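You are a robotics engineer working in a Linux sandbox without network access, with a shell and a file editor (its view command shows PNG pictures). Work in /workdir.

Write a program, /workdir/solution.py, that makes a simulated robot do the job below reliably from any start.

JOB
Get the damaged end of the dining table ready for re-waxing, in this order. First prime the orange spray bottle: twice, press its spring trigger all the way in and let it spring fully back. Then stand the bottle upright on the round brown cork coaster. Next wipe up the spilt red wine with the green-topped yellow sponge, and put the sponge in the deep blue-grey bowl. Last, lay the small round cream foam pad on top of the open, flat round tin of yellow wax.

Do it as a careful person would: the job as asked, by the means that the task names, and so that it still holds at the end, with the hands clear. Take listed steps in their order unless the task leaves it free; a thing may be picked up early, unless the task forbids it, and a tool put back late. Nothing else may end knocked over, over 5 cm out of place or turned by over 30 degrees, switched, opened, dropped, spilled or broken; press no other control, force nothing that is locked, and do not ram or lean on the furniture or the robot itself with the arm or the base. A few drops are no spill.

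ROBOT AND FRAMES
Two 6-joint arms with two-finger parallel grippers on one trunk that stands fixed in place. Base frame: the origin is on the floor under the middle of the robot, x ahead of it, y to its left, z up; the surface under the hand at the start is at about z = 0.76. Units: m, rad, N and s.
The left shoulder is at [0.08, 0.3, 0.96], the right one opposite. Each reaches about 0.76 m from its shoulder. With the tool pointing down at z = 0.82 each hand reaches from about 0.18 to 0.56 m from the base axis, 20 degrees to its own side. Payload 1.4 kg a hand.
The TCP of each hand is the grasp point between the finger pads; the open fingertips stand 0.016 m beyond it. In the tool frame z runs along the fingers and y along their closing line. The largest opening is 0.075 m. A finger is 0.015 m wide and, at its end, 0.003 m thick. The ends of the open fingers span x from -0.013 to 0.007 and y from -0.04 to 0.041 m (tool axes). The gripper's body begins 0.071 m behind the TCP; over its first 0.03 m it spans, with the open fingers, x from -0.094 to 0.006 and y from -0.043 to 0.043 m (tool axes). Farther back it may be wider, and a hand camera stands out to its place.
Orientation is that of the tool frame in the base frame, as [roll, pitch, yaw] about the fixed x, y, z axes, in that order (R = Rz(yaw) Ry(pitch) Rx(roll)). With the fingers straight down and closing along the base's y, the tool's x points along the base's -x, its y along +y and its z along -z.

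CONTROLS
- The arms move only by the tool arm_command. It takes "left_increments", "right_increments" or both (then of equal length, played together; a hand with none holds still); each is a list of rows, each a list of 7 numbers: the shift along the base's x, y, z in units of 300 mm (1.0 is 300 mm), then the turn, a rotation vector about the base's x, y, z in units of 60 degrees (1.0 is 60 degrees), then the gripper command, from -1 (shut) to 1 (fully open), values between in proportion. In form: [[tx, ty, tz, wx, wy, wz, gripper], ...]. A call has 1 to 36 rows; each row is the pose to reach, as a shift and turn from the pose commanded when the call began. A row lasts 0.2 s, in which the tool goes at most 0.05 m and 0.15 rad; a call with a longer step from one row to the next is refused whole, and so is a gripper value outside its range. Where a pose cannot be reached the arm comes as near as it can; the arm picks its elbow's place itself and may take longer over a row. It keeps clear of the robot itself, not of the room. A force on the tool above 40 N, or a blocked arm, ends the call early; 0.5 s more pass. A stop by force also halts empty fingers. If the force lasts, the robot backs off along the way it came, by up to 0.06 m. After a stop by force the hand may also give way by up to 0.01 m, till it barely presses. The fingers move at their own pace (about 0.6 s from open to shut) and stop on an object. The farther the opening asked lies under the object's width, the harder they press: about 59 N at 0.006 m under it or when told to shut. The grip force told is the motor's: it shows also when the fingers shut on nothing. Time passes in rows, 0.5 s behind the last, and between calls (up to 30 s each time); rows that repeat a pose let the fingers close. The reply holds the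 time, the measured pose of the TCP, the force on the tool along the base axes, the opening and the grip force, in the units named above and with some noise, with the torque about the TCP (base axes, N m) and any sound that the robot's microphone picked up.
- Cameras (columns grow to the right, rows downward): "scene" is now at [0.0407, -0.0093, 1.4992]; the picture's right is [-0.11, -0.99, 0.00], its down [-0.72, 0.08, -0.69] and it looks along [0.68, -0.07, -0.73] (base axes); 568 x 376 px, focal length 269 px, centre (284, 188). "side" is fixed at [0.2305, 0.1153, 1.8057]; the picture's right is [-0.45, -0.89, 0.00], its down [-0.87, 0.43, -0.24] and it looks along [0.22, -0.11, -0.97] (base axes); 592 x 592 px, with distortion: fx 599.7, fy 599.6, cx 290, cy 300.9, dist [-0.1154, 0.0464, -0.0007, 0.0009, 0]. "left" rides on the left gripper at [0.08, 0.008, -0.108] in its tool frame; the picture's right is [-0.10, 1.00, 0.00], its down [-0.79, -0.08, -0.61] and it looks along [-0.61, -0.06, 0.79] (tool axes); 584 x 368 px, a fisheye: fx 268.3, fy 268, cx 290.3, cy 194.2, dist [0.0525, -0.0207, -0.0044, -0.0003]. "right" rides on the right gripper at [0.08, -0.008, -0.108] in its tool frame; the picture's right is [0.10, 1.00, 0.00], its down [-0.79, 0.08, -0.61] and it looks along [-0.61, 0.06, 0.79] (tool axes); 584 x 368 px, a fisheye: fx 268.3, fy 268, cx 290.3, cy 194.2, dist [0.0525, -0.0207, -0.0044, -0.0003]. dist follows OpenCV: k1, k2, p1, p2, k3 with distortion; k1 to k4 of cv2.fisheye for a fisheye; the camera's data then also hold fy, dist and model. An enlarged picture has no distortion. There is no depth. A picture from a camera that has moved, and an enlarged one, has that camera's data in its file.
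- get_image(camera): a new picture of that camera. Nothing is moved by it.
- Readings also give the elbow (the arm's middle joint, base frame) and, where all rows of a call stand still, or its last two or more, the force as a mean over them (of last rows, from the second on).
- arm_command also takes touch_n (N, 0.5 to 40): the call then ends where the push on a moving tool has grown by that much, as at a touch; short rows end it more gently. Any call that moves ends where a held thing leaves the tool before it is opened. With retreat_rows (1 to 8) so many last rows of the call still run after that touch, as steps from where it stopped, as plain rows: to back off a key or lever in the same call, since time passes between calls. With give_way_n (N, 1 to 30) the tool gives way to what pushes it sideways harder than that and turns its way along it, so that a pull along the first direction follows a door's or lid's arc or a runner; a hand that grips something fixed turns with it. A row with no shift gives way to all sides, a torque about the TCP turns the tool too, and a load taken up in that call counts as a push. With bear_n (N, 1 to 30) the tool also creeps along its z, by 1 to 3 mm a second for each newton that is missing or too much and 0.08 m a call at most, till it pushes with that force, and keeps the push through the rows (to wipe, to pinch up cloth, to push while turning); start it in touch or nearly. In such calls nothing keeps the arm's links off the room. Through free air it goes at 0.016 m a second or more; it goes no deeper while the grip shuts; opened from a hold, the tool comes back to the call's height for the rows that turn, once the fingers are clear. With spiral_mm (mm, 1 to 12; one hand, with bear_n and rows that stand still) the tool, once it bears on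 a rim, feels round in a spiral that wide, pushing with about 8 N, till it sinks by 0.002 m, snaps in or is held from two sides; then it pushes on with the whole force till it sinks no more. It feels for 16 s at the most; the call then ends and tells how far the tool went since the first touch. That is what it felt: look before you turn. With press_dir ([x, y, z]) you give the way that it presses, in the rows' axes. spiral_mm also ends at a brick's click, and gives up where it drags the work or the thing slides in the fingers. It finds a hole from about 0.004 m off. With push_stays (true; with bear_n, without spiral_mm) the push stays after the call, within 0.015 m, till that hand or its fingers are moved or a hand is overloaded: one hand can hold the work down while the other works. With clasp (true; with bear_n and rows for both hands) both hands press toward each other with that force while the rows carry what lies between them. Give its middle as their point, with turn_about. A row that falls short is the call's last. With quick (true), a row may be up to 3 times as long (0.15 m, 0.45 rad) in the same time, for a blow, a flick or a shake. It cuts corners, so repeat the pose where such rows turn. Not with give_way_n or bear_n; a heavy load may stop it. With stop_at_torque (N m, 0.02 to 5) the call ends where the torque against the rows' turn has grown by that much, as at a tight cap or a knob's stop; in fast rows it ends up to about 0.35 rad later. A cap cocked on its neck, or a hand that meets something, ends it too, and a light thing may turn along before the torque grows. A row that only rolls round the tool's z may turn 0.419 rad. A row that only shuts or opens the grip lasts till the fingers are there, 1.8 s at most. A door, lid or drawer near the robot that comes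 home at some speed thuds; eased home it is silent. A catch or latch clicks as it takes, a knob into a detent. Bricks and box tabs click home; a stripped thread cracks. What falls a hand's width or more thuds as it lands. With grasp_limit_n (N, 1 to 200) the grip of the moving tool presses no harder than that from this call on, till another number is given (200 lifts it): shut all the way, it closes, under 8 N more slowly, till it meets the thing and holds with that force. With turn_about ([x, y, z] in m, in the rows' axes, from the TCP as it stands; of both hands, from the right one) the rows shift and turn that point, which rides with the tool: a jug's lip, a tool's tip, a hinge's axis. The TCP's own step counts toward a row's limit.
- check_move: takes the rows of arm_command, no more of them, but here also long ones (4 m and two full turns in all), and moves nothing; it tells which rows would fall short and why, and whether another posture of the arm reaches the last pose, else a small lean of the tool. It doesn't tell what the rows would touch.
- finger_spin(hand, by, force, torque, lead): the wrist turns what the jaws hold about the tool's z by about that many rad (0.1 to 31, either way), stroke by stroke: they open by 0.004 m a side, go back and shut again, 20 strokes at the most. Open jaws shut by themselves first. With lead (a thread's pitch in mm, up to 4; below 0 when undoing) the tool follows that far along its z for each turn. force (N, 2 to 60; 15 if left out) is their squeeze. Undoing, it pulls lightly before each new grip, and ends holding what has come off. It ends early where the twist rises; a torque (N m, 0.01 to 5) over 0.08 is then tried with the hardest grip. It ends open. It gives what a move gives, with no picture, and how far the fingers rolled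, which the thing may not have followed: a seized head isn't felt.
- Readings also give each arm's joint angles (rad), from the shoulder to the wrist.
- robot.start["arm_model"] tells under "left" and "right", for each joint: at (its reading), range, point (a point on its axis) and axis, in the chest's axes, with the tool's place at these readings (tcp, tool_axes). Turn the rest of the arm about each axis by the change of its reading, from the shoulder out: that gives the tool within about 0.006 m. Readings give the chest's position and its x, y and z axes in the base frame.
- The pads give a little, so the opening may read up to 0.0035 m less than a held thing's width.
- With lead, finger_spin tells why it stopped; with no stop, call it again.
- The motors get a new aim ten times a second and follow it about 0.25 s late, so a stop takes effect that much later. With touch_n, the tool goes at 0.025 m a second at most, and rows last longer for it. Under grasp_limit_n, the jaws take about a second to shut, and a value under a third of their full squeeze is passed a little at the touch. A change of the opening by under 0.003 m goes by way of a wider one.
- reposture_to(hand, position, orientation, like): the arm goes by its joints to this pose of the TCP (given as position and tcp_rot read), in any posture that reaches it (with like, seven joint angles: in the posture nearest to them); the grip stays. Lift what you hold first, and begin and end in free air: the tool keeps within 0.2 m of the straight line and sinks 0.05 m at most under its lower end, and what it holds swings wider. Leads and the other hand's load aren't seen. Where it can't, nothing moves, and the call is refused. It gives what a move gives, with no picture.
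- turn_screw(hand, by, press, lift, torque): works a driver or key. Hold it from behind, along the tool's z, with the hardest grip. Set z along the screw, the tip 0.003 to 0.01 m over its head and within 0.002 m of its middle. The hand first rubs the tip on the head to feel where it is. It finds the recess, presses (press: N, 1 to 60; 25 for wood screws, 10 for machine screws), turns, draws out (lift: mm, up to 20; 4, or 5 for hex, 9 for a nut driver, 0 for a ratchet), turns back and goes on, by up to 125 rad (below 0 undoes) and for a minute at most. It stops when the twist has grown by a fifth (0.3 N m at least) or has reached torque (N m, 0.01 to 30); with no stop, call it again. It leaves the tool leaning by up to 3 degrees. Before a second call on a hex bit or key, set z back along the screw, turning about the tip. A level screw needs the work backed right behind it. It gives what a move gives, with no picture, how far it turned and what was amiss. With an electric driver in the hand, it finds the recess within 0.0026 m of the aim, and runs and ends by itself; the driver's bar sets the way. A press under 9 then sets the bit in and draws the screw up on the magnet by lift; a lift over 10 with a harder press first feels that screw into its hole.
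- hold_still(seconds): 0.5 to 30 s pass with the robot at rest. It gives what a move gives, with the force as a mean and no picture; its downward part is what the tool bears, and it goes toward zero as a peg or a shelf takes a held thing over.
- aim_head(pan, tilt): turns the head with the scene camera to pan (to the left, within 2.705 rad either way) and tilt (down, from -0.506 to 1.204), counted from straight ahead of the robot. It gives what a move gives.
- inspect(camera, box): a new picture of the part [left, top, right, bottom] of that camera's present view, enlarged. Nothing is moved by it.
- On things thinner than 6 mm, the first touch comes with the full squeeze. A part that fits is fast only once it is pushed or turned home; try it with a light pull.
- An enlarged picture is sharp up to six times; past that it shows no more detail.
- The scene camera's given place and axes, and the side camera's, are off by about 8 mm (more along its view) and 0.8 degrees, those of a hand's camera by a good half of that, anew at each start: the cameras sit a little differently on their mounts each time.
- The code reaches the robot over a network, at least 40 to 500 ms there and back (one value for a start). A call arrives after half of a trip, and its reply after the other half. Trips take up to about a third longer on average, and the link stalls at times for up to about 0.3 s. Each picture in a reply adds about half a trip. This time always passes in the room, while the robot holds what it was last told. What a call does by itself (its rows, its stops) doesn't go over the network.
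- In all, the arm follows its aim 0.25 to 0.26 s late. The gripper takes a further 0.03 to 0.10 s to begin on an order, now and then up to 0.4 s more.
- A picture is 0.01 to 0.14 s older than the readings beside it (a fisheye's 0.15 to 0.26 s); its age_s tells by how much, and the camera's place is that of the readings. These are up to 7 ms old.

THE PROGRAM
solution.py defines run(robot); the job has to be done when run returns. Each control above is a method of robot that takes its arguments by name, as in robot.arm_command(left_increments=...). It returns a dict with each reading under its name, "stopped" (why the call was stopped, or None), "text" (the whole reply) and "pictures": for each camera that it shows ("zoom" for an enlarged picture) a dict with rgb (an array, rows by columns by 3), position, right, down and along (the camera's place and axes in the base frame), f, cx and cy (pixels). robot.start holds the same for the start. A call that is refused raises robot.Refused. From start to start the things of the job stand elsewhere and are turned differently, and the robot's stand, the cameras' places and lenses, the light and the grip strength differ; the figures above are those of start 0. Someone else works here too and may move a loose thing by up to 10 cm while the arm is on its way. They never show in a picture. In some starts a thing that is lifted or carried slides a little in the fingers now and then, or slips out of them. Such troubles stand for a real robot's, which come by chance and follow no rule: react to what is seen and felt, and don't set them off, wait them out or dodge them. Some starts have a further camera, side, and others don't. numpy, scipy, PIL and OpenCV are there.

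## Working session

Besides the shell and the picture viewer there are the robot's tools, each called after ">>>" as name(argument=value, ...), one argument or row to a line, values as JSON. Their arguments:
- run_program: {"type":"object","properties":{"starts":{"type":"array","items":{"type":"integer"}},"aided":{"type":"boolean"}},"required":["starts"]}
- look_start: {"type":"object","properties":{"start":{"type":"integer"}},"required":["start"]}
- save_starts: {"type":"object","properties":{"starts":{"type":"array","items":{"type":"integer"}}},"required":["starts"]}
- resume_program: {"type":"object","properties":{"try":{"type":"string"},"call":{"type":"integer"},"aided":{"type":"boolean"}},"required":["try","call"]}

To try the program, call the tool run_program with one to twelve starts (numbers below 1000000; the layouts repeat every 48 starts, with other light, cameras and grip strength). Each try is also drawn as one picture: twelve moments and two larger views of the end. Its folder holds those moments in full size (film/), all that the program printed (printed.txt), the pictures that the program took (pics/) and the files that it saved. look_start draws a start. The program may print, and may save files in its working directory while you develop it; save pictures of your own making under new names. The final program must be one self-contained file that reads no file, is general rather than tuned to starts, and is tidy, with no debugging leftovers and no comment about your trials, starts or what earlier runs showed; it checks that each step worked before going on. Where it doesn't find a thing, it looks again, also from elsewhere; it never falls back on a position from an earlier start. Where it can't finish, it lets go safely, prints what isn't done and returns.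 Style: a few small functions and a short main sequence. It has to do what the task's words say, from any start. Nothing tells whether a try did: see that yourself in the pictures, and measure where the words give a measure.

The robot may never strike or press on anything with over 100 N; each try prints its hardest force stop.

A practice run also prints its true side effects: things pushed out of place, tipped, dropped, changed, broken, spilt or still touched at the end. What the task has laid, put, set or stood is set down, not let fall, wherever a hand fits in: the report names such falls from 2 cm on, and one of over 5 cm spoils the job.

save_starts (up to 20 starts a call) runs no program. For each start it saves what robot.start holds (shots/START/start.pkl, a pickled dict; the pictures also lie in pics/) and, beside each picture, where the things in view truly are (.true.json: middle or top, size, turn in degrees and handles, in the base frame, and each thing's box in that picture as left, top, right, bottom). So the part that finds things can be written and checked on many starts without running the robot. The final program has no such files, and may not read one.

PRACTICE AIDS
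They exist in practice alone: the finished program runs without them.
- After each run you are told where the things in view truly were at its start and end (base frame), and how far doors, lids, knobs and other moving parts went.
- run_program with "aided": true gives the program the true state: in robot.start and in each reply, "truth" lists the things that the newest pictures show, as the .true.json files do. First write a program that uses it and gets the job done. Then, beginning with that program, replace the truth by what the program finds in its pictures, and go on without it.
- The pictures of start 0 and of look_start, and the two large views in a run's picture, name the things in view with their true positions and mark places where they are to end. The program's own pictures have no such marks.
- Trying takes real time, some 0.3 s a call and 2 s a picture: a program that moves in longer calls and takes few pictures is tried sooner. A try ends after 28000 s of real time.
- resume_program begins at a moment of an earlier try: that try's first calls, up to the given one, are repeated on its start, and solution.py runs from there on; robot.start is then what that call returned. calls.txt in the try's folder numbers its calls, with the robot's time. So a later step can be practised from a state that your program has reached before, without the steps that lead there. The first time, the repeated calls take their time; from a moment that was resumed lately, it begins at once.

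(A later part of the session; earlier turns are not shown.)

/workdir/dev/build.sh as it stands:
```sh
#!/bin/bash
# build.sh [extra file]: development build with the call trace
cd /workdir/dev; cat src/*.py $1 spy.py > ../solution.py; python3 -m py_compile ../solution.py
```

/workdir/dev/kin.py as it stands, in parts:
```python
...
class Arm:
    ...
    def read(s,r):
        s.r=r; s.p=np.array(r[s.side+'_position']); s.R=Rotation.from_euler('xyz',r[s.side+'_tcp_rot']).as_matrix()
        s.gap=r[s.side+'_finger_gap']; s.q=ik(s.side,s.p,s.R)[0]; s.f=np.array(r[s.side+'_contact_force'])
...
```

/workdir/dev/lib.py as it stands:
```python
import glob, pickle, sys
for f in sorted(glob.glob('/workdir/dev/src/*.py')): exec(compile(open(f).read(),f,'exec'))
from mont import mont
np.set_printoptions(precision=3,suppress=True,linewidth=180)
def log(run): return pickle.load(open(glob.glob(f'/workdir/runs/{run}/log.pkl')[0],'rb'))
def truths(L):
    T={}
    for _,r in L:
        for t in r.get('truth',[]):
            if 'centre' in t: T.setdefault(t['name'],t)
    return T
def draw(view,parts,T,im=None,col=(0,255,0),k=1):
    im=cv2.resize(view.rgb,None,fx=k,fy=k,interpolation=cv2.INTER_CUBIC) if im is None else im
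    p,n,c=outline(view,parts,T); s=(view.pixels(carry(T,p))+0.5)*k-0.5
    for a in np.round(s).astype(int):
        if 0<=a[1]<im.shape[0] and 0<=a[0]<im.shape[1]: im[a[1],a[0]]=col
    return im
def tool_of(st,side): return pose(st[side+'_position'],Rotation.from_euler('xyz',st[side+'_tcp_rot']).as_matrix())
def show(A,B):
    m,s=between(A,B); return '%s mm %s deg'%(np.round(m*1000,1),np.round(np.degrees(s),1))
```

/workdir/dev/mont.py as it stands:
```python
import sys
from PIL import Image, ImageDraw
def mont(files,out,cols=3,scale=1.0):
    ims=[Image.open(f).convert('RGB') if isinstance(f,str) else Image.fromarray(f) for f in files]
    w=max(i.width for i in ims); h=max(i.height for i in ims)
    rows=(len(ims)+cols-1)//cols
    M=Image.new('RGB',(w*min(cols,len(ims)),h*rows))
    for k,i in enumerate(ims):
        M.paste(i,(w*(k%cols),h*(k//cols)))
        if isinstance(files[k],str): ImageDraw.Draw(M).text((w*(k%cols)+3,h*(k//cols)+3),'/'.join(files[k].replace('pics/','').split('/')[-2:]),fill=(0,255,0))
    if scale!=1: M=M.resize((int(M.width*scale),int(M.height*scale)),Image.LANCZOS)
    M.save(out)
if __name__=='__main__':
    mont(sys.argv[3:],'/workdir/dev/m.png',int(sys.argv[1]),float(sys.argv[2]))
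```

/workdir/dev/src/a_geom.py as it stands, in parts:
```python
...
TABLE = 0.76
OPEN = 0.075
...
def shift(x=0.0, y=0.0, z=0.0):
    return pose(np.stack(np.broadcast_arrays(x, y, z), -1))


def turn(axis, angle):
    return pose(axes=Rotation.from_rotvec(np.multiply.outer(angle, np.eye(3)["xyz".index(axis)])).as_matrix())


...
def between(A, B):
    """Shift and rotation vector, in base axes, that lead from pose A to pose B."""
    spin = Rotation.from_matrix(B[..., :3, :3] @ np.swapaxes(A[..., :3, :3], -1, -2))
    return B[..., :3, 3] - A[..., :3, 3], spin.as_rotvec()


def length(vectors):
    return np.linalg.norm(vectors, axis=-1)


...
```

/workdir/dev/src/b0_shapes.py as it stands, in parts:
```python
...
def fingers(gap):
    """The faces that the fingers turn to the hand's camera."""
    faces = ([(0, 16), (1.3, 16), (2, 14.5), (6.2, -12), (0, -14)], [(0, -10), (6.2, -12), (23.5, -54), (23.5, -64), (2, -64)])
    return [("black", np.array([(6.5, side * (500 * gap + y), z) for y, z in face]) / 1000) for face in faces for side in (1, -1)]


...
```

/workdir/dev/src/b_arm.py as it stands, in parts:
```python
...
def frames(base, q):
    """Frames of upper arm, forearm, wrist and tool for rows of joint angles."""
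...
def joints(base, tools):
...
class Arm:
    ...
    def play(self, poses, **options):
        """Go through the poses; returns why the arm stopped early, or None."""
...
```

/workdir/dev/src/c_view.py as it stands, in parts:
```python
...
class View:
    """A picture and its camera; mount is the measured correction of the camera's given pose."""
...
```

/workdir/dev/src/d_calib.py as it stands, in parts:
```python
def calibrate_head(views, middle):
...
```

```bash
cd /workdir/dev; python3 - <<'E'
import re
s=open('src/b0_shapes.py').read()
s=s.replace("faces = ([(0, 16), (1.3, 16), (2, 14.5), (6.2, -12), (0, -14)], [(0, -10), (6.2, -12), (23.5, -54), (23.5, -64), (2, -64)])",
"faces = ([(0, 16), (1.3, 16), (2, 14.5), (6.2, -12), (0.5, -14)], [(0.5, -10), (6.2, -12), (23.5, -54), (23.5, -61), (3, -61)])")
open('src/b0_shapes.py','w').write(s)
E
cat > exp.py <<'E'
def joint(a,q):
    T=frames(a.base,np.linspace(joints(a.base,a.aim)[0],q,50))[3]
    m,s=between(T[:-1],T[1:]); n=int(49*max(length(m).max()/0.045,length(s).max()/0.14))+1
    a.play(frames(a.base,np.linspace(joints(a.base,a.aim)[0],q,n+1)[1:])[3])
REST=np.array([0,-0.8,1.95,-0.2,0,0])
def run(robot):
    for side in ('left','right'):
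        a=Arm(robot,side); a.opening=OPEN
        joint(a,a.q+[0,-0.55,-0.15,0,0,0]); joint(a,REST)
        robot.get_image(camera=side)
    az=robot.start['head pan, tilt'][0]
    T={}
    for p,t in ((0.7,0.8),(-0.7,0.8),(0,0.55),(0,1.15)):
        robot.aim_head(pan=az+p,tilt=t); r=robot.get_image(camera='scene')
        T.update({t['name']:t for t in r['truth'] if 'centre' in t})
    for name,half in (('small spray bottle',0.12),('sponge',0.09),('slop bowl',0.11),('round foam wax pad',0.08),('furniture wax tin',0.08),('coaster',0.08),('spill',0.12)):
        c=np.array(T[name]['centre']) if name in T else np.r_[(np.array(T['sponge']['centre'])+T['small spray bottle']['centre'])[:2]/2,0.76]
        d=c-(0,0,1.5)
        robot.aim_head(pan=float(np.arctan2(d[1],d[0])),tilt=float(min(1.2,np.arctan2(-d[2],length(d[:2])))))
        k=half*r['pictures']['scene']['f']/length(d)
        robot.inspect(camera='scene',box=[284-1.5*k,188-k,284+1.5*k,188+k])
E
./build.sh exp.py
```

```text
(no output)
```

>>> run_program(
  starts=[1,3,5,10,14,22,28,32,34,40,41,45],
  aided=true,
)

```text
start 1: the program ran to its end; ended at 27 s after 28 calls; force stops 0; side effects: sponge was laid on the spill, not wiped over it; picture: runs/008_start1/film.png
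truly, at the start (base frame, m): small spray bottle trigger middle [0.368, -0.003, 0.94], turned to -0.0 degrees (shut 0.0, open 20.0); small spray bottle middle [0.394, -0.018, 0.872], turned -30.0 degrees; coaster top [0.586, 0.108, 0.766], turned -110.0 degrees; sponge middle [0.623, -0.035, 0.776]; slop bowl middle [0.655, -0.277, 0.803], turned -37.0 degrees; round foam wax pad middle [0.688, 0.028, 0.772]; furniture wax tin middle [0.752, 0.141, 0.771], turned -143.0 degrees; water jug middle [0.672, 0.332, 0.865], turned 65.0 degrees; coaster middle [0.586, 0.108, 0.763], turned -110.0 degrees
truly, at the end (base frame, m): small spray bottle trigger middle [0.368, -0.003, 0.94], turned to -0.0 degrees (shut 0.0, open 20.0); small spray bottle middle [0.394, -0.018, 0.872], turned -30.0 degrees; coaster top [0.586, 0.108, 0.766], turned -110.0 degrees; sponge middle [0.623, -0.035, 0.776]; slop bowl middle [0.655, -0.277, 0.803], turned -37.0 degrees; round foam wax pad middle [0.688, 0.028, 0.772]; furniture wax tin middle [0.752, 0.141, 0.771], turned -143.0 degrees
truly, parts that move: small spray bottle trigger turns from 0 (shut) to 20 (open) degrees: -0 at the start, -0 to -0 on the way, -0 at the end

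start 3: the program ran to its end; ended at 29 s after 28 calls; force stops 0; side effects: sponge was laid on the spill, not wiped over it; picture: runs/008_start3/film.png
truly, at the start (base frame, m): small spray bottle trigger middle [0.425, 0.254, 0.94], turned to -0.0 degrees (shut 0.0, open 20.0); small spray bottle middle [0.425, 0.284, 0.872], turned 91.0 degrees; coaster top [0.629, 0.29, 0.766], turned -148.0 degrees; sponge middle [0.551, -0.011, 0.776]; slop bowl middle [0.448, -0.197, 0.803], turned 124.0 degrees; round foam wax pad middle [0.68, 0.027, 0.772]; furniture wax tin middle [0.758, 0.143, 0.771], turned 5.0 degrees; wax tin lid middle [0.48, -0.37, 0.764], turned 180.0 degrees; pepper mill middle [0.645, -0.17, 0.85], turned -180.0 degrees; butter dish lid middle [0.665, -0.35, 0.796], turned -90.0 degrees; butter dish middle [0.665, -0.35, 0.768], turned -90.0 degrees; salt shaker middle [0.705, -0.19, 0.804], turned -180.0 degrees; coaster middle [0.629, 0.29, 0.763], turned -148.0 degrees; remote off button middle [0.8, -0.308, 0.77], slid to -0.0 (shut 0.0, open 0.002); remote dim button middle [0.8, -0.331, 0.77], slid to -0.0 (shut 0.0, open 0.002); candle remote middle [0.8, -0.33, 0.764], turned -180.0 degrees
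truly, at the end (base frame, m): small spray bottle trigger middle [0.425, 0.254, 0.94], turned to -0.0 degrees (shut 0.0, open 20.0); small spray bottle middle [0.425, 0.284, 0.872], turned 91.0 degrees; coaster top [0.629, 0.29, 0.766], turned -148.0 degrees; sponge middle [0.551, -0.011, 0.776]; slop bowl middle [0.448, -0.197, 0.803], turned 124.0 degrees; round foam wax pad middle [0.68, 0.027, 0.772]; furniture wax tin middle [0.758, 0.143, 0.771], turned 5.0 degrees
truly, parts that move: small spray bottle trigger turns from 0 (shut) to 20 (open) degrees: -0 at the start, -0 to -0 on the way, -0 at the end; remote off button slides from 0 (shut) to 2 (open) mm: -0 at the start, -0 to -0 on the way, -0 at the end; remote dim button slides from 0 (shut) to 2 (open) mm: -0 at the start, -0 to -0 on the way, -0 at the end; remote on button slides from 0 (shut) to 2 (open) mm: -0 at the start, -0 to -0 on the way, -0 at the end

start 5: the program ran to its end; ended at 29 s after 28 calls; force stops 0; side effects: sponge was laid on the spill, not wiped over it; picture: runs/008_start5/film.png
truly, at the start (base frame, m): small spray bottle trigger middle [0.436, 0.208, 0.94], turned to -0.0 degrees (shut 0.0, open 20.0); small spray bottle middle [0.456, 0.185, 0.872], turned -51.0 degrees; coaster top [0.719, 0.219, 0.766], turned -121.0 degrees; sponge middle [0.499, -0.095, 0.776]; slop bowl middle [0.478, -0.247, 0.803], turned 97.0 degrees; round foam wax pad middle [0.742, -0.141, 0.772]; furniture wax tin middle [0.679, 0.027, 0.771], turned -147.0 degrees; wax tin lid middle [0.53, -0.42, 0.764], turned 180.0 degrees; pepper mill middle [0.695, -0.22, 0.85], turned -180.0 degrees; butter dish lid middle [0.715, -0.4, 0.796], turned -90.0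 degrees; butter dish middle [0.715, -0.4, 0.768], turned -90.0 degrees; coaster middle [0.719, 0.219, 0.763], turned -121.0 degrees; salt shaker middle [0.755, -0.24, 0.804], turned -180.0 degrees
truly, at the end (base frame, m): small spray bottle trigger middle [0.436, 0.208, 0.94], turned to -0.0 degrees (shut 0.0, open 20.0); small spray bottle middle [0.456, 0.185, 0.872], turned -51.0 degrees; coaster top [0.719, 0.219, 0.766], turned -121.0 degrees; sponge middle [0.499, -0.095, 0.776]; slop bowl middle [0.478, -0.247, 0.803], turned 97.0 degrees; round foam wax pad middle [0.742, -0.141, 0.772]; furniture wax tin middle [0.679, 0.027, 0.771], turned -147.0 degrees
truly, parts that move: small spray bottle trigger turns from 0 (shut) to 20 (open) degrees: -0 at the start, -0 to -0 on the way, -0 at the end

start 10: the program ran to its end; ended at 35 s after 28 calls; force stops 0; side effects: sponge was laid on the spill, not wiped over it; picture: runs/008_start10/film.png
truly, at the start (base frame, m): small spray bottle trigger middle [0.341, -0.001, 0.94], turned to -0.0 degrees (shut 0.0, open 20.0); small spray bottle middle [0.33, 0.028, 0.872], turned 110.0 degrees; coaster top [0.417, 0.17, 0.766], turned -83.0 degrees; sponge middle [0.528, -0.219, 0.776]; slop bowl middle [0.675, -0.327, 0.803], turned -39.0 degrees; round foam wax pad middle [0.636, -0.027, 0.772]; furniture wax tin middle [0.697, 0.131, 0.771], turned -60.0 degrees; coaster middle [0.417, 0.17, 0.763], turned -83.0 degrees; water jug middle [0.601, 0.332, 0.865], turned 65.0 degrees; pepper mill middle [0.788, -0.159, 0.85], turned -135.0 degrees; folded napkin middle [0.747, 0.513, 0.762], its own corners [[0.747, 0.655, 0.761], [0.742, 0.651, 0.762], [0.749, 0.646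, 0.763], [0.752, 0.647, 0.764]], 26% lying open; soup bowl middle [0.827, 0.332, 0.783], turned -95.0 degrees; wax tin lid middle [0.813, -0.417, 0.764], turned -135.0 degrees
truly, at the end (base frame, m): small spray bottle trigger middle [0.341, -0.001, 0.94], turned to -0.0 degrees (shut 0.0, open 20.0); small spray bottle middle [0.33, 0.028, 0.872], turned 110.0 degrees; coaster top [0.417, 0.17, 0.766], turned -83.0 degrees; sponge middle [0.528, -0.219, 0.776]; slop bowl middle [0.675, -0.327, 0.803], turned -39.0 degrees; round foam wax pad middle [0.636, -0.027, 0.772]; furniture wax tin middle [0.697, 0.131, 0.771], turned -60.0 degrees
truly, parts that move: small spray bottle trigger turns from 0 (shut) to 20 (open) degrees: -0 at the start, -0 to -0 on the way, -0 at the end

start 14: the program ran to its end; ended at 33 s after 28 calls; force stops 0; side effects: sponge was laid on the spill, not wiped over it; picture: runs/008_start14/film.png
truly, at the start (base frame, m): small spray bottle trigger middle [0.517, 0.143, 0.94], turned to -0.0 degrees (shut 0.0, open 20.0); small spray bottle middle [0.518, 0.174, 0.872], turned 89.0 degrees; coaster top [0.684, 0.27, 0.766], turned 7.0 degrees; sponge middle [0.477, -0.115, 0.776]; slop bowl middle [0.476, -0.269, 0.803], turned 94.0 degrees; round foam wax pad middle [0.672, -0.132, 0.772]; furniture wax tin middle [0.667, 0.024, 0.771], turned -87.0 degrees; wax tin lid middle [0.48, -0.42, 0.764], turned 180.0 degrees; pepper mill middle [0.645, -0.22, 0.85], turned -180.0 degrees; butter dish lid middle [0.665, -0.4, 0.796], turned -90.0 degrees; butter dish middle [0.665, -0.4, 0.768], turned -90.0 degrees; coaster middle [0.684, 0.27, 0.763], turned 7.0 degrees; salt shaker middle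 [0.705, -0.24, 0.804], turned -180.0 degrees; remote off button middle [0.8, -0.358, 0.77], slid to -0.0 (shut 0.0, open 0.002); remote dim button middle [0.8, -0.381, 0.77], slid to -0.0 (shut 0.0, open 0.002); candle remote middle [0.8, -0.38, 0.764], turned -180.0 degrees
truly, at the end (base frame, m): small spray bottle trigger middle [0.517, 0.143, 0.94], turned to -0.0 degrees (shut 0.0, open 20.0); small spray bottle middle [0.518, 0.174, 0.872], turned 89.0 degrees; coaster top [0.684, 0.27, 0.766], turned 7.0 degrees; sponge middle [0.477, -0.115, 0.776]; slop bowl middle [0.476, -0.269, 0.803], turned 94.0 degrees; round foam wax pad middle [0.672, -0.132, 0.772]; furniture wax tin middle [0.667, 0.024, 0.771], turned -87.0 degrees
truly, parts that move: small spray bottle trigger turns from 0 (shut) to 20 (open) degrees: -0 at the start, -0 to -0 on the way, -0 at the end; remote off button slides from 0 (shut) to 2 (open) mm: -0 at the start, -0 to -0 on the way, -0 at the end; remote dim button slides from 0 (shut) to 2 (open) mm: -0 at the start, -0 to -0 on the way, -0 at the end; remote on button slides from 0 (shut) to 2 (open) mm: -0 at the start, -0 to -0 on the way, -0 at the end

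start 22: the program ran to its end; ended at 29 s after 28 calls; force stops 0; side effects: sponge was laid on the spill, not wiped over it; picture: runs/008_start22/film.png
truly, at the start (base frame, m): small spray bottle middle [0.253, 0.115, 0.872], turned -131.0 degrees; coaster top [0.441, 0.266, 0.766], turned -35.0 degrees; sponge middle [0.485, -0.066, 0.776]; slop bowl middle [0.588, -0.189, 0.803], turned 62.0 degrees; round foam wax pad middle [0.664, 0.084, 0.772]; furniture wax tin middle [0.653, 0.261, 0.771], turned -115.0 degrees; coaster middle [0.441, 0.266, 0.763], turned -35.0 degrees; water jug middle [0.53, 0.474, 0.865], turned 65.0 degrees; wax tin lid middle [0.742, -0.276, 0.764], turned -135.0 degrees; soup bowl middle [0.757, 0.474, 0.783], turned -95.0 degrees; pepper mill middle [0.718, -0.018, 0.85], turned -135.0 degrees; soup spoon middle [0.764, 0.141, 0.769], turned -43.0 degrees
truly, at the end (base frame, m): small spray bottle trigger middle [0.273, 0.138, 0.94], turned to -0.0 degrees (shut 0.0, open 20.0); small spray bottle middle [0.253, 0.115, 0.872], turned -131.0 degrees; coaster top [0.441, 0.266, 0.766], turned -35.0 degrees; sponge middle [0.485, -0.066, 0.776]; slop bowl middle [0.588, -0.189, 0.803], turned 62.0 degrees; round foam wax pad middle [0.664, 0.084, 0.772]; furniture wax tin middle [0.653, 0.261, 0.771], turned -115.0 degrees
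truly, parts that move: small spray bottle trigger turns from 0 (shut) to 20 (open) degrees: -0 at the start, -0 to -0 on the way, -0 at the end

start 28: the program ran to its end; ended at 28 s after 28 calls; force stops 0; side effects: sponge was laid on the spill, not wiped over it; picture: runs/008_start28/film.png
truly, at the start (base frame, m): small spray bottle trigger middle [0.513, 0.277, 0.94], turned to -0.0 degrees (shut 0.0, open 20.0); small spray bottle middle [0.517, 0.247, 0.872], turned -83.0 degrees; coaster top [0.634, 0.303, 0.766], turned -75.0 degrees; sponge middle [0.481, -0.027, 0.776]; slop bowl middle [0.457, -0.183, 0.803], turned -12.0 degrees; round foam wax pad middle [0.649, 0.015, 0.772]; furniture wax tin middle [0.664, 0.152, 0.771], turned -138.0 degrees; wax tin lid middle [0.48, -0.37, 0.764], turned 180.0 degrees; pepper mill middle [0.645, -0.17, 0.85], turned -180.0 degrees; butter dish lid middle [0.665, -0.35, 0.796], turned -90.0 degrees; butter dish middle [0.665, -0.35, 0.768], turned -90.0 degrees; salt shaker middle [0.705, -0.19, 0.804], turned -180.0 degrees; candle remote middle [0.8, -0.33, 0.764], turned -180.0 degrees; soup spoon middle [0.79, -0.09, 0.769], turned -88.0 degrees; coaster middle [0.634, 0.303, 0.763], turned -75.0 degrees
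truly, at the end (base frame, m): small spray bottle trigger middle [0.513, 0.277, 0.94], turned to -0.0 degrees (shut 0.0, open 20.0); small spray bottle middle [0.517, 0.247, 0.872], turned -83.0 degrees; coaster top [0.634, 0.303, 0.766], turned -75.0 degrees; sponge middle [0.481, -0.027, 0.776]; slop bowl middle [0.457, -0.183, 0.803], turned -12.0 degrees; round foam wax pad middle [0.649, 0.015, 0.772]; furniture wax tin middle [0.664, 0.152, 0.771], turned -138.0 degrees
truly, parts that move: small spray bottle trigger turns from 0 (shut) to 20 (open) degrees: -0 at the start, -0 to -0 on the way, -0 at the end

start 32: the program ran to its end; ended at 34 s after 28 calls; force stops 0; side effects: sponge was laid on the spill, not wiped over it; picture: runs/008_start32/film.png
truly, at the start (base frame, m): small spray bottle trigger middle [0.359, -0.055, 0.94], turned to -0.0 degrees (shut 0.0, open 20.0); small spray bottle middle [0.348, -0.027, 0.872], turned 113.0 degrees; coaster top [0.453, 0.207, 0.766], turned -100.0 degrees; sponge middle [0.496, -0.209, 0.776]; slop bowl middle [0.612, -0.305, 0.803], turned 39.0 degrees; round foam wax pad middle [0.658, -0.083, 0.772]; furniture wax tin middle [0.733, 0.124, 0.771], turned -34.0 degrees; coaster middle [0.453, 0.207, 0.763], turned -100.0 degrees; water jug middle [0.601, 0.332, 0.865], turned 65.0 degrees; pepper mill middle [0.788, -0.159, 0.85], turned -135.0 degrees; folded napkin middle [0.747, 0.513, 0.762], its own corners [[0.747, 0.655, 0.761], [0.742, 0.651, 0.762], [0.749, 0.646, 0.763], [0.752, 0.647, 0.764]], 26% lying open; wax tin lid middle [0.813, -0.417, 0.764], turned -135.0 degrees; soup bowl middle [0.827, 0.332, 0.783], turned -95.0 degrees
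truly, at the end (base frame, m): small spray bottle trigger middle [0.359, -0.055, 0.94], turned to -0.0 degrees (shut 0.0, open 20.0); small spray bottle middle [0.348, -0.027, 0.872], turned 113.0 degrees; coaster top [0.453, 0.207, 0.766], turned -100.0 degrees; sponge middle [0.496, -0.209, 0.776]; slop bowl middle [0.612, -0.305, 0.803], turned 39.0 degrees; round foam wax pad middle [0.658, -0.083, 0.772]; furniture wax tin middle [0.733, 0.124, 0.771], turned -34.0 degrees
truly, parts that move: small spray bottle trigger turns from 0 (shut) to 20 (open) degrees: -0 at the start, -0 to -0 on the way, -0 at the end

start 34: the program ran to its end; ended at 27 s after 28 calls; force stops 0; side effects: sponge was laid on the spill, not wiped over it; picture: runs/008_start34/film.png
truly, at the start (base frame, m): small spray bottle middle [0.557, 0.276, 0.872], turned -127.0 degrees; coaster top [0.729, 0.093, 0.766], turned -59.0 degrees; sponge middle [0.359, 0.024, 0.776]; slop bowl middle [0.274, -0.141, 0.803], turned -52.0 degrees; round foam wax pad middle [0.478, -0.14, 0.772]; furniture wax tin middle [0.573, -0.013, 0.771], turned 13.0 degrees; butter dish lid middle [0.293, -0.364, 0.796], turned -135.0 degrees; pepper mill middle [0.407, -0.223, 0.85], turned 135.0 degrees; butter dish middle [0.293, -0.364, 0.768], turned -135.0 degrees; salt shaker middle [0.435, -0.279, 0.804], turned 135.0 degrees; wax tin lid middle [0.148, -0.247, 0.764], turned 135.0 degrees; remote off button middle [0.418, -0.43, 0.77], slid to -0.0 (shut 0.0, open 0.002); remote dim button middle [0.402, -0.446, 0.77], slid to -0.0 (shut 0.0, open 0.002); candle remote middle [0.403, -0.445, 0.764], turned 135.0 degrees; remote on button middle [0.386, -0.462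, 0.77], slid to -0.0 (shut 0.0, open 0.002); soup spoon middle [0.566, -0.269, 0.769], turned -133.0 degrees
truly, at the end (base frame, m): small spray bottle middle [0.557, 0.276, 0.872], turned -127.0 degrees; coaster top [0.729, 0.093, 0.766], turned -59.0 degrees; sponge middle [0.359, 0.024, 0.776]; slop bowl middle [0.274, -0.141, 0.803], turned -52.0 degrees; round foam wax pad middle [0.478, -0.14, 0.772]; furniture wax tin middle [0.573, -0.013, 0.771], turned 13.0 degrees
truly, parts that move: remote off button slides from 0 (shut) to 2 (open) mm: -0 at the start, -0 to -0 on the way, -0 at the end; remote dim button slides from 0 (shut) to 2 (open) mm: -0 at the start, -0 to -0 on the way, -0 at the end; remote on button slides from 0 (shut) to 2 (open) mm: -0 at the start, -0 to -0 on the way, -0 at the end; small spray bottle trigger turns from 0 (shut) to 20 (open) degrees: -0 at the start, -0 to -0 on the way, -0 at the end

start 40: the program ran to its end; ended at 40 s after 28 calls; force stops 0; side effects: sponge was laid on the spill, not wiped over it; picture: runs/008_start40/film.png
truly, at the start (base frame, m): small spray bottle trigger middle [0.363, -0.207, 0.94], turned to -0.0 degrees (shut 0.0, open 20.0); small spray bottle middle [0.347, -0.181, 0.872], turned 120.0 degrees; coaster top [0.519, -0.314, 0.766], turned 157.0 degrees; sponge middle [0.291, -0.44, 0.776]; slop bowl middle [0.075, -0.519, 0.803], turned 128.0 degrees; round foam wax pad middle [0.4, -0.527, 0.772]; furniture wax tin middle [0.44, -0.419, 0.771], turned 144.0 degrees; coaster middle [0.519, -0.314, 0.763], turned 157.0 degrees; water jug middle [0.721, -0.424, 0.865], turned -25.0 degrees; pepper mill middle [0.23, -0.612, 0.85], turned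 135.0 degrees; soup spoon middle [0.389, -0.658, 0.769], turned -133.0 degrees; salt shaker middle [0.258, -0.668, 0.804], turned 135.0 degrees; soup spoon middle [0.431, -0.7, 0.769], turned -135.0 degrees
truly, at the end (base frame, m): small spray bottle trigger middle [0.363, -0.207, 0.94], turned to -0.0 degrees (shut 0.0, open 20.0); small spray bottle middle [0.347, -0.181, 0.872], turned 120.0 degrees; coaster top [0.519, -0.314, 0.766], turned 157.0 degrees; sponge middle [0.291, -0.44, 0.776]; slop bowl middle [0.075, -0.519, 0.803], turned 128.0 degrees; round foam wax pad middle [0.4, -0.527, 0.772]; furniture wax tin middle [0.44, -0.419, 0.771], turned 144.0 degrees
truly, parts that move: small spray bottle trigger turns from 0 (shut) to 20 (open) degrees: -0 at the start, -0 to -0 on the way, -0 at the end

start 41: the program ran to its end; ended at 34 s after 28 calls; force stops 0; side effects: sponge was laid on the spill, not wiped over it; picture: runs/008_start41/film.png
truly, at the start (base frame, m): small spray bottle trigger middle [0.171, 0.509, 0.94], turned to -0.0 degrees (shut 0.0, open 20.0); small spray bottle middle [0.2, 0.502, 0.872], turned -14.0 degrees; coaster top [0.327, 0.421, 0.766], turned 135.0 degrees; sponge middle [0.325, 0.161, 0.776]; slop bowl middle [0.499, 0.046, 0.803], turned 129.0 degrees; round foam wax pad middle [0.502, 0.29, 0.772]; furniture wax tin middle [0.497, 0.514, 0.771], turned 108.0 degrees; coaster middle [0.327, 0.421, 0.763], turned 135.0 degrees; pepper mill middle [0.576, 0.194, 0.85], turned -135.0 degrees; salt shaker middle [0.633, 0.223, 0.804], turned -135.0 degrees; soup spoon middle [0.622, 0.354, 0.769], turned -43.0 degrees; soup spoon middle [0.665, 0.396, 0.769], turned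 -45.0 degrees; wax tin lid middle [0.601, -0.064, 0.764], turned -135.0 degrees; dinner fork middle [0.708, 0.433, 0.767], turned -44.0 degrees; water jug middle [0.389, 0.686, 0.865], turned 65.0 degrees; dinner fork middle [0.737, 0.461, 0.767], turned -47.0 degrees
truly, at the end (base frame, m): small spray bottle trigger middle [0.171, 0.509, 0.94], turned to -0.0 degrees (shut 0.0, open 20.0); small spray bottle middle [0.2, 0.502, 0.872], turned -14.0 degrees; coaster top [0.327, 0.421, 0.766], turned 135.0 degrees; sponge middle [0.325, 0.161, 0.776]; slop bowl middle [0.499, 0.046, 0.803], turned 129.0 degrees; round foam wax pad middle [0.502, 0.29, 0.772]; furniture wax tin middle [0.497, 0.514, 0.771], turned 108.0 degrees
truly, parts that move: small spray bottle trigger turns from 0 (shut) to 20 (open) degrees: -0 at the start, -0 to -0 on the way, -0 at the end

start 45: the program ran to its end; ended at 26 s after 28 calls; force stops 0; side effects: sponge was laid on the spill, not wiped over it; picture: runs/008_start45/film.png
truly, at the start (base frame, m): small spray bottle trigger middle [0.375, 0.128, 0.94], turned to -0.0 degrees (shut 0.0, open 20.0); small spray bottle middle [0.384, 0.157, 0.872], turned 73.0 degrees; coaster top [0.602, 0.218, 0.766], turned 6.0 degrees; sponge middle [0.556, -0.099, 0.776]; slop bowl middle [0.447, -0.277, 0.803], turned 75.0 degrees; round foam wax pad middle [0.712, -0.193, 0.772]; furniture wax tin middle [0.612, 0.079, 0.771], turned 29.0 degrees; wax tin lid middle [0.48, -0.47, 0.764], turned 180.0 degrees; coaster middle [0.602, 0.218, 0.763], turned 6.0 degrees; pepper mill middle [0.645, -0.27, 0.85], turned -180.0 degrees; salt shaker middle [0.705, -0.29, 0.804], turned -180.0 degrees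; butter dish lid middle [0.665, -0.45, 0.796], turned -90.0 degrees; butter dish middle [0.665, -0.45, 0.768], turned -90.0 degrees; soup spoon middle [0.79, -0.19, 0.769], turned -88.0 degrees; candle remote middle [0.8, -0.43, 0.764], turned -180.0 degrees
truly, at the end (base frame, m): small spray bottle trigger middle [0.375, 0.128, 0.94], turned to -0.0 degrees (shut 0.0, open 20.0); small spray bottle middle [0.384, 0.157, 0.872], turned 73.0 degrees; coaster top [0.602, 0.218, 0.766], turned 6.0 degrees; sponge middle [0.556, -0.099, 0.776]; slop bowl middle [0.447, -0.277, 0.803], turned 75.0 degrees; round foam wax pad middle [0.712, -0.193, 0.772]; furniture wax tin middle [0.612, 0.079, 0.771], turned 29.0 degrees
truly, parts that move: small spray bottle trigger turns from 0 (shut) to 20 (open) degrees: -0 at the start, -0 to -0 on the way, -0 at the end
```

```bash
cd /workdir/dev; cat >> lib.py <<'E'
NAMES={'bottle':'small spray bottle','sponge':'sponge','bowl':'slop bowl','pad':'round foam wax pad','tin':'furniture wax tin','coaster':'coaster'}
def true_pose(t):
    c=t['centre']
    if 'bottle' in t['name']: return shift(c[0],c[1],t['foot_top_z'][0])@turn('z',np.radians(t['yaw']+180))@shift(x=-0.0085)
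    return shift(c[0],c[1],TABLE)
def pics(L,cam): return [r['pictures'][cam] for t,r in L if t!='start' and isinstance(r,dict) and cam in r.get('pictures',{})]
E
cat > t.py <<'E'
exec(open('lib.py').read())
import os
ims=[];M={}
for s in [1,3,5,10,14,22,28,32,34,40,41,45]:
    L=log(f'008_start{s}'); T=truths(L); az=L[0][1]['head pan, tilt'][0]
    mid=0.6*np.array([np.cos(az),np.sin(az)])
    M[s]=calibrate_head([View(p) for p in pics(L,'scene')],mid)
    out=[]
    for (n,N),p in zip(NAMES.items(),pics(L,'zoom')):
        v=View(p,M[s]); G=true_pose(T[N])
        P,m,seen=fit(v,SHAPES[n],G@shift(0.008,0.005),[0.03,0.03,0.001,0.005,0.005,0.5],0.02,np.arange(8)*np.pi/8 if n=='sponge' else (0,))
        d,w=between(G,P); out.append('%s %3.0f %3.0f%s %.2f'%(n[:3],d[0]*1e3,d[1]*1e3,' %3.0f'%np.degrees(w[2]) if n=='bottle' else '',m))
        ims.append(draw(v,SHAPES[n],P)[:,96:472])
    ims.append(pics(L,'zoom')[-1]['rgb'][:,96:472])
    print('%2d'%s,' | '.join(out))
pickle.dump(M,open('mounts.pkl','wb'))
mont(ims[:42],'m.png',7,0.6);mont(ims[42:],'m1.png',7,0.6)
E
python3 t.py
```

```text
 1 bot  -1   1   1 0.76 | spo   0   2 0.73 | bow   2  -1 0.61 | pad  -0  -1 0.62 | tin  -0  -0 0.98 | coa  -0  -1 0.95
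 3 bot  -1   0  -1 0.73 | spo  -0   1 0.31 | bow   1   0 0.68 | pad  -1   1 0.63 | tin  -2   1 0.97 | coa   8   5 0.00
 5 bot  -0  -1   1 0.77 | spo   2   1 0.60 | bow   1  -1 0.68 | pad  -1  -1 0.63 | tin  -1  -1 0.97 | coa   8   5 0.00
10 bot   1   0  -0 0.84 | spo  -0   0 0.33 | bow   1   0 0.68 | pad   0   0 0.76 | tin  -2  -0 0.85 | coa   8   5 0.00
14 bot  -1  -0  -1 0.70 | spo  -0   1 0.29 | bow   0   0 0.72 | pad  -1   1 0.57 | tin  -1   0 0.94 | coa   8   5 0.00
22 bot  -1   1  -1 0.82 | spo   0  -0 0.32 | bow  -5  -1 0.51 | pad  -0   0 0.72 | tin  -2  -1 0.94 | coa   8   5 0.00
28 bot   0  -1   1 0.83 | spo   1  -2 0.75 | bow   1  -0 0.69 | pad  -1  -0 0.63 | tin  -2  -1 0.98 | coa   1  -0 0.00
32 bot   0   1  -1 0.70 | spo   1  -0 0.47 | bow   0  -2 0.53 | pad   0  -0 0.59 | tin  -0  -1 0.97 | coa   8   5 0.00Traceback (most recent call last):
  File "/workdir/dev/t.py", line 10, in <module>
    v=View(p,M[s]); G=true_pose(T[N])
                                ~^^^
KeyError: 'coaster'
```

View /workdir/dev/m.png

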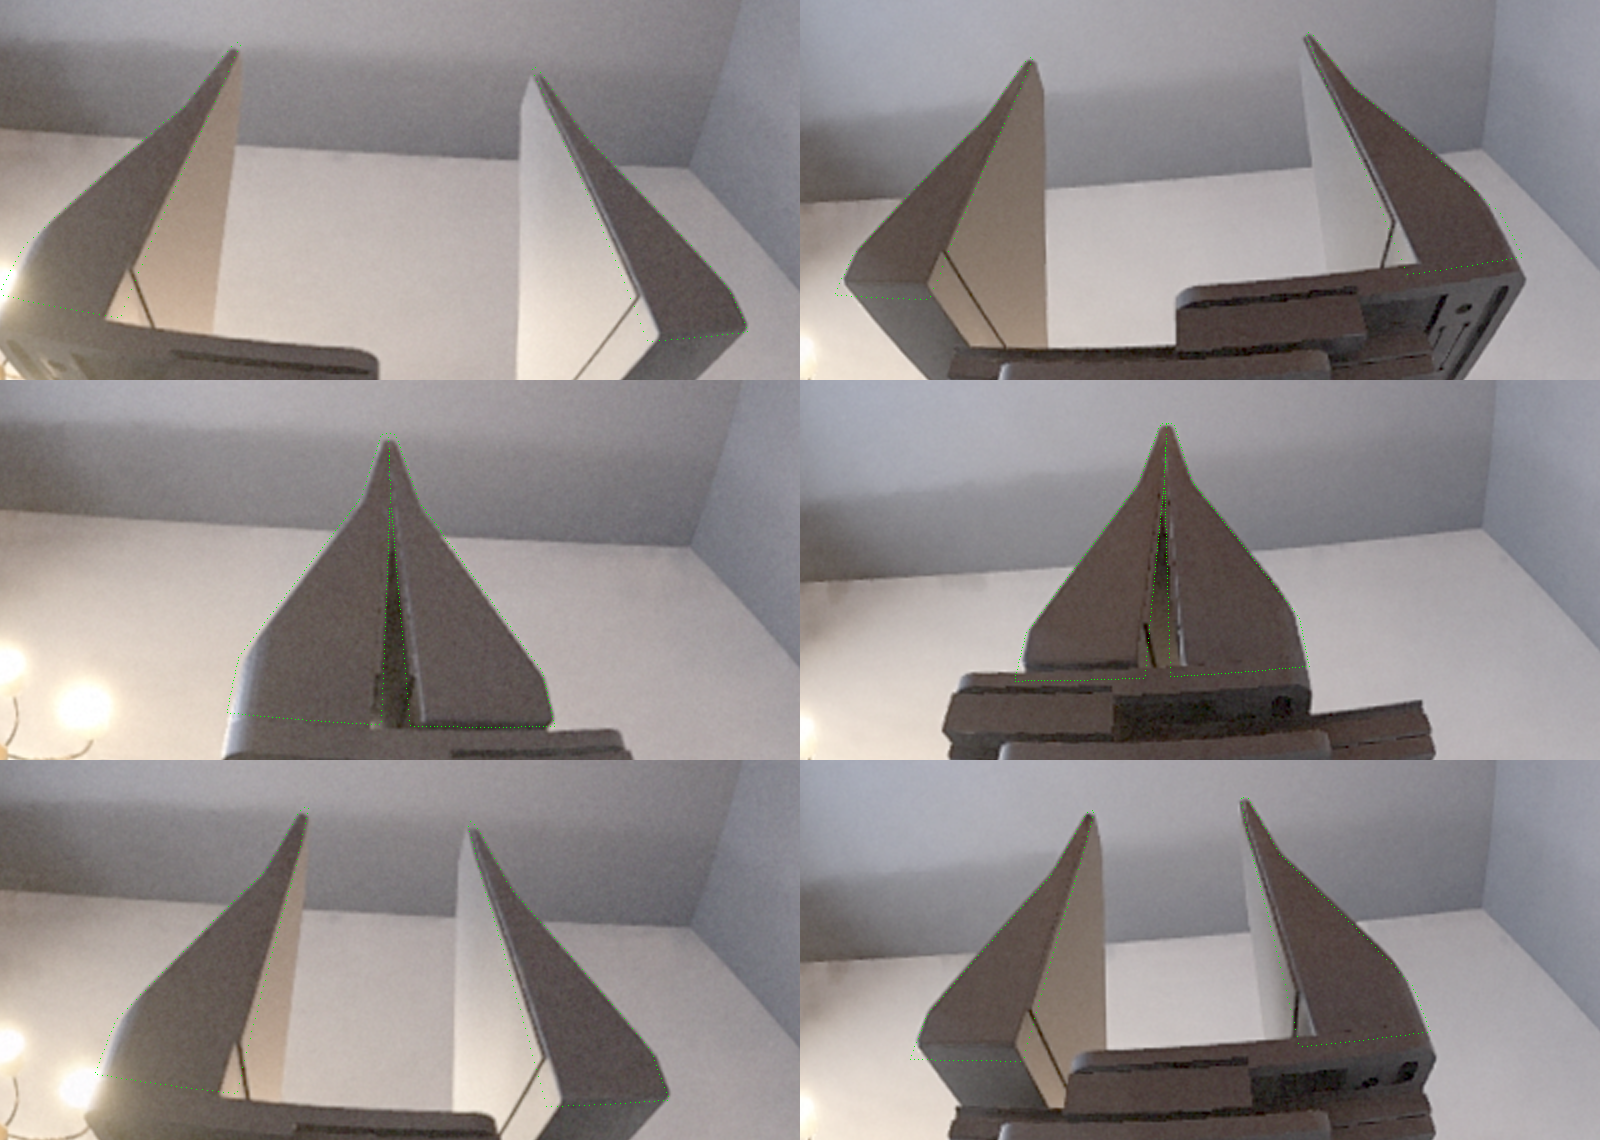

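View /workdir/dev/m1.png

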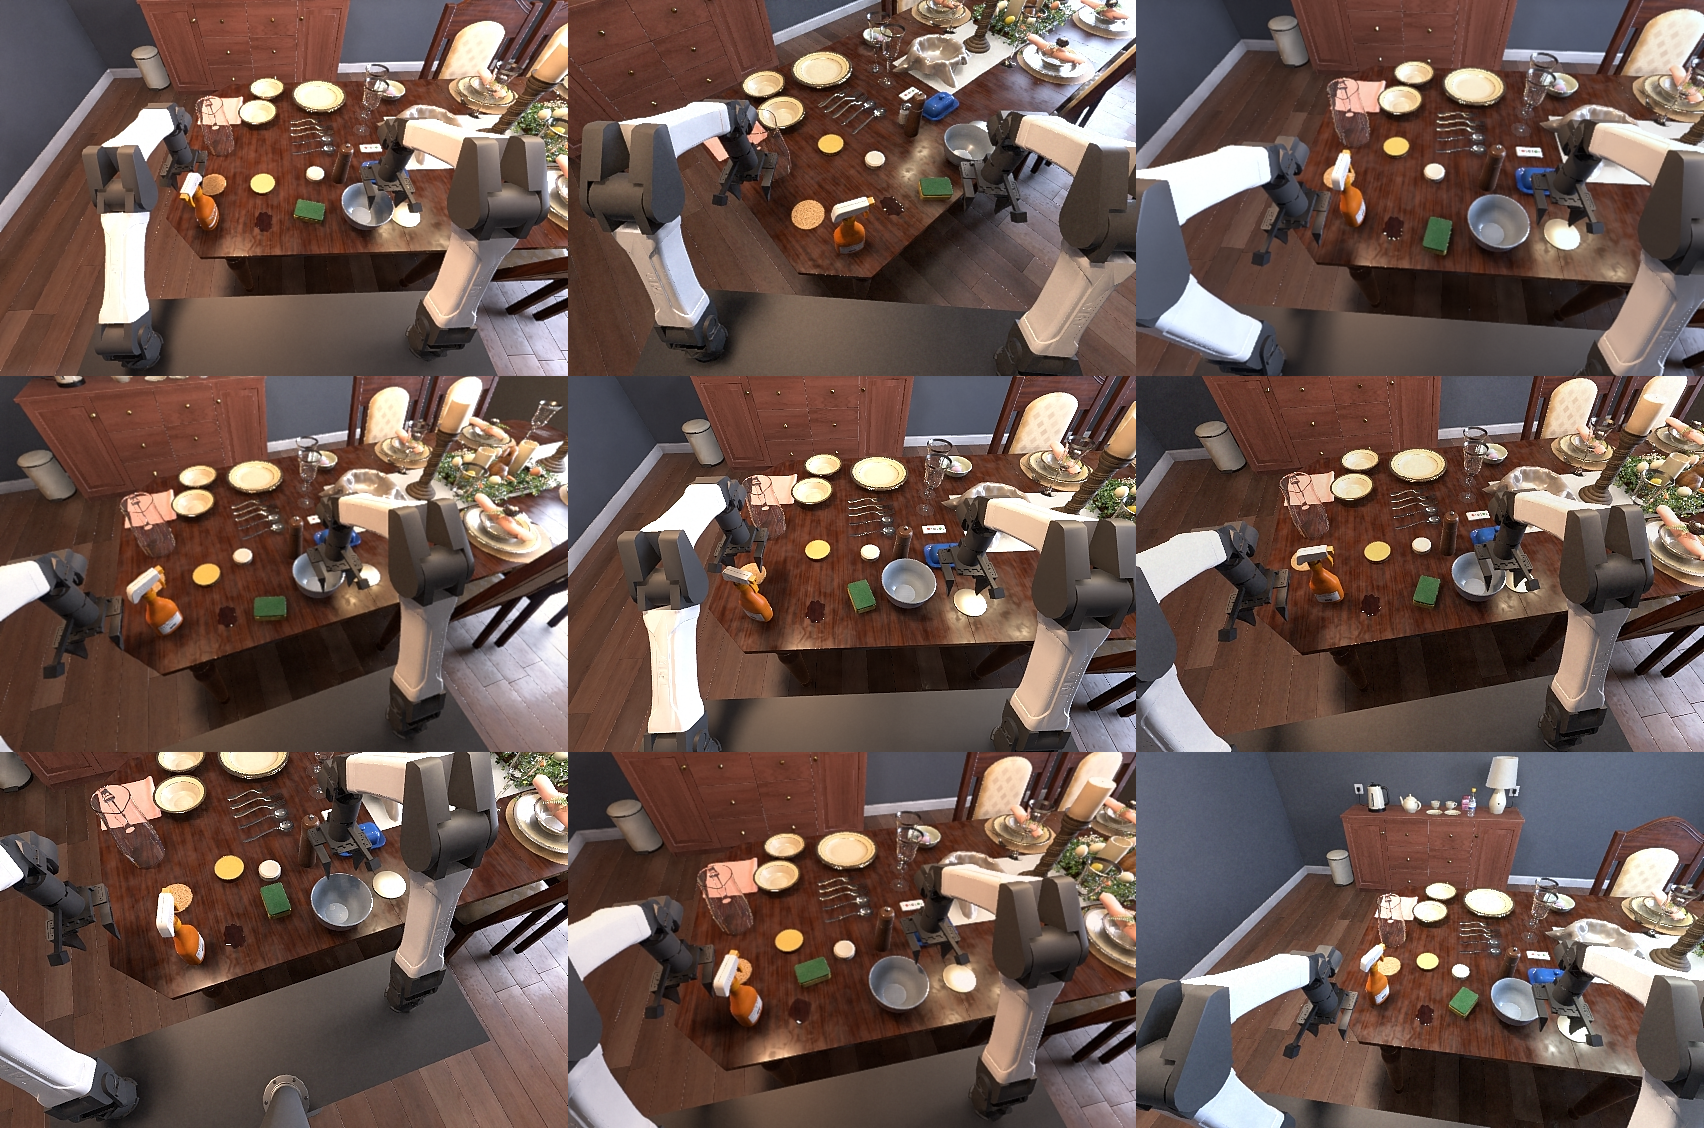

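```bash
cd /workdir/dev; python3 - <<'E'
s=open('lib.py').read()
s=s.replace("            if 'centre' in t: T.setdefault(t['name'],t)","            if 'top' in t and t['name']=='coaster': t['centre']=t['top']\n            if 'centre' in t: T.setdefault(t['name'],t)")
s=s.replace("for t in r.get('truth',[]):","for t in (r.get('truth',[]) if isinstance(r,dict) else []):")
open('lib.py','w').write(s)
E
python3 t.py | tail -4
```

```text
34 bot   1   1  -0 0.85 | spo   2   2 0.33 | bow   2  -0 0.83 | pad   0   0 0.65 | tin  -1   1 0.61 | coa   8   5 0.00
40 bot   0   1   0 0.72 | spo   2  -0 0.43 | bow   1   0 0.62 | pad  -1   1 0.91 | tin  -1   1 0.93 | coa   8   5 0.00
41 bot  -1  -1   2 0.68 | spo  -1   2 0.67 | bow  -0   0 0.63 | pad  -2  -1 0.58 | tin  -2  -1 0.98 | coa  -2  -3 0.96
45 bot  -0  -1  -1 0.83 | spo   1  -0 0.33 | bow   2   0 0.69 | pad   1  -0 0.71 | tin  -1  -1 0.66 | coa   8   5 0.00
```

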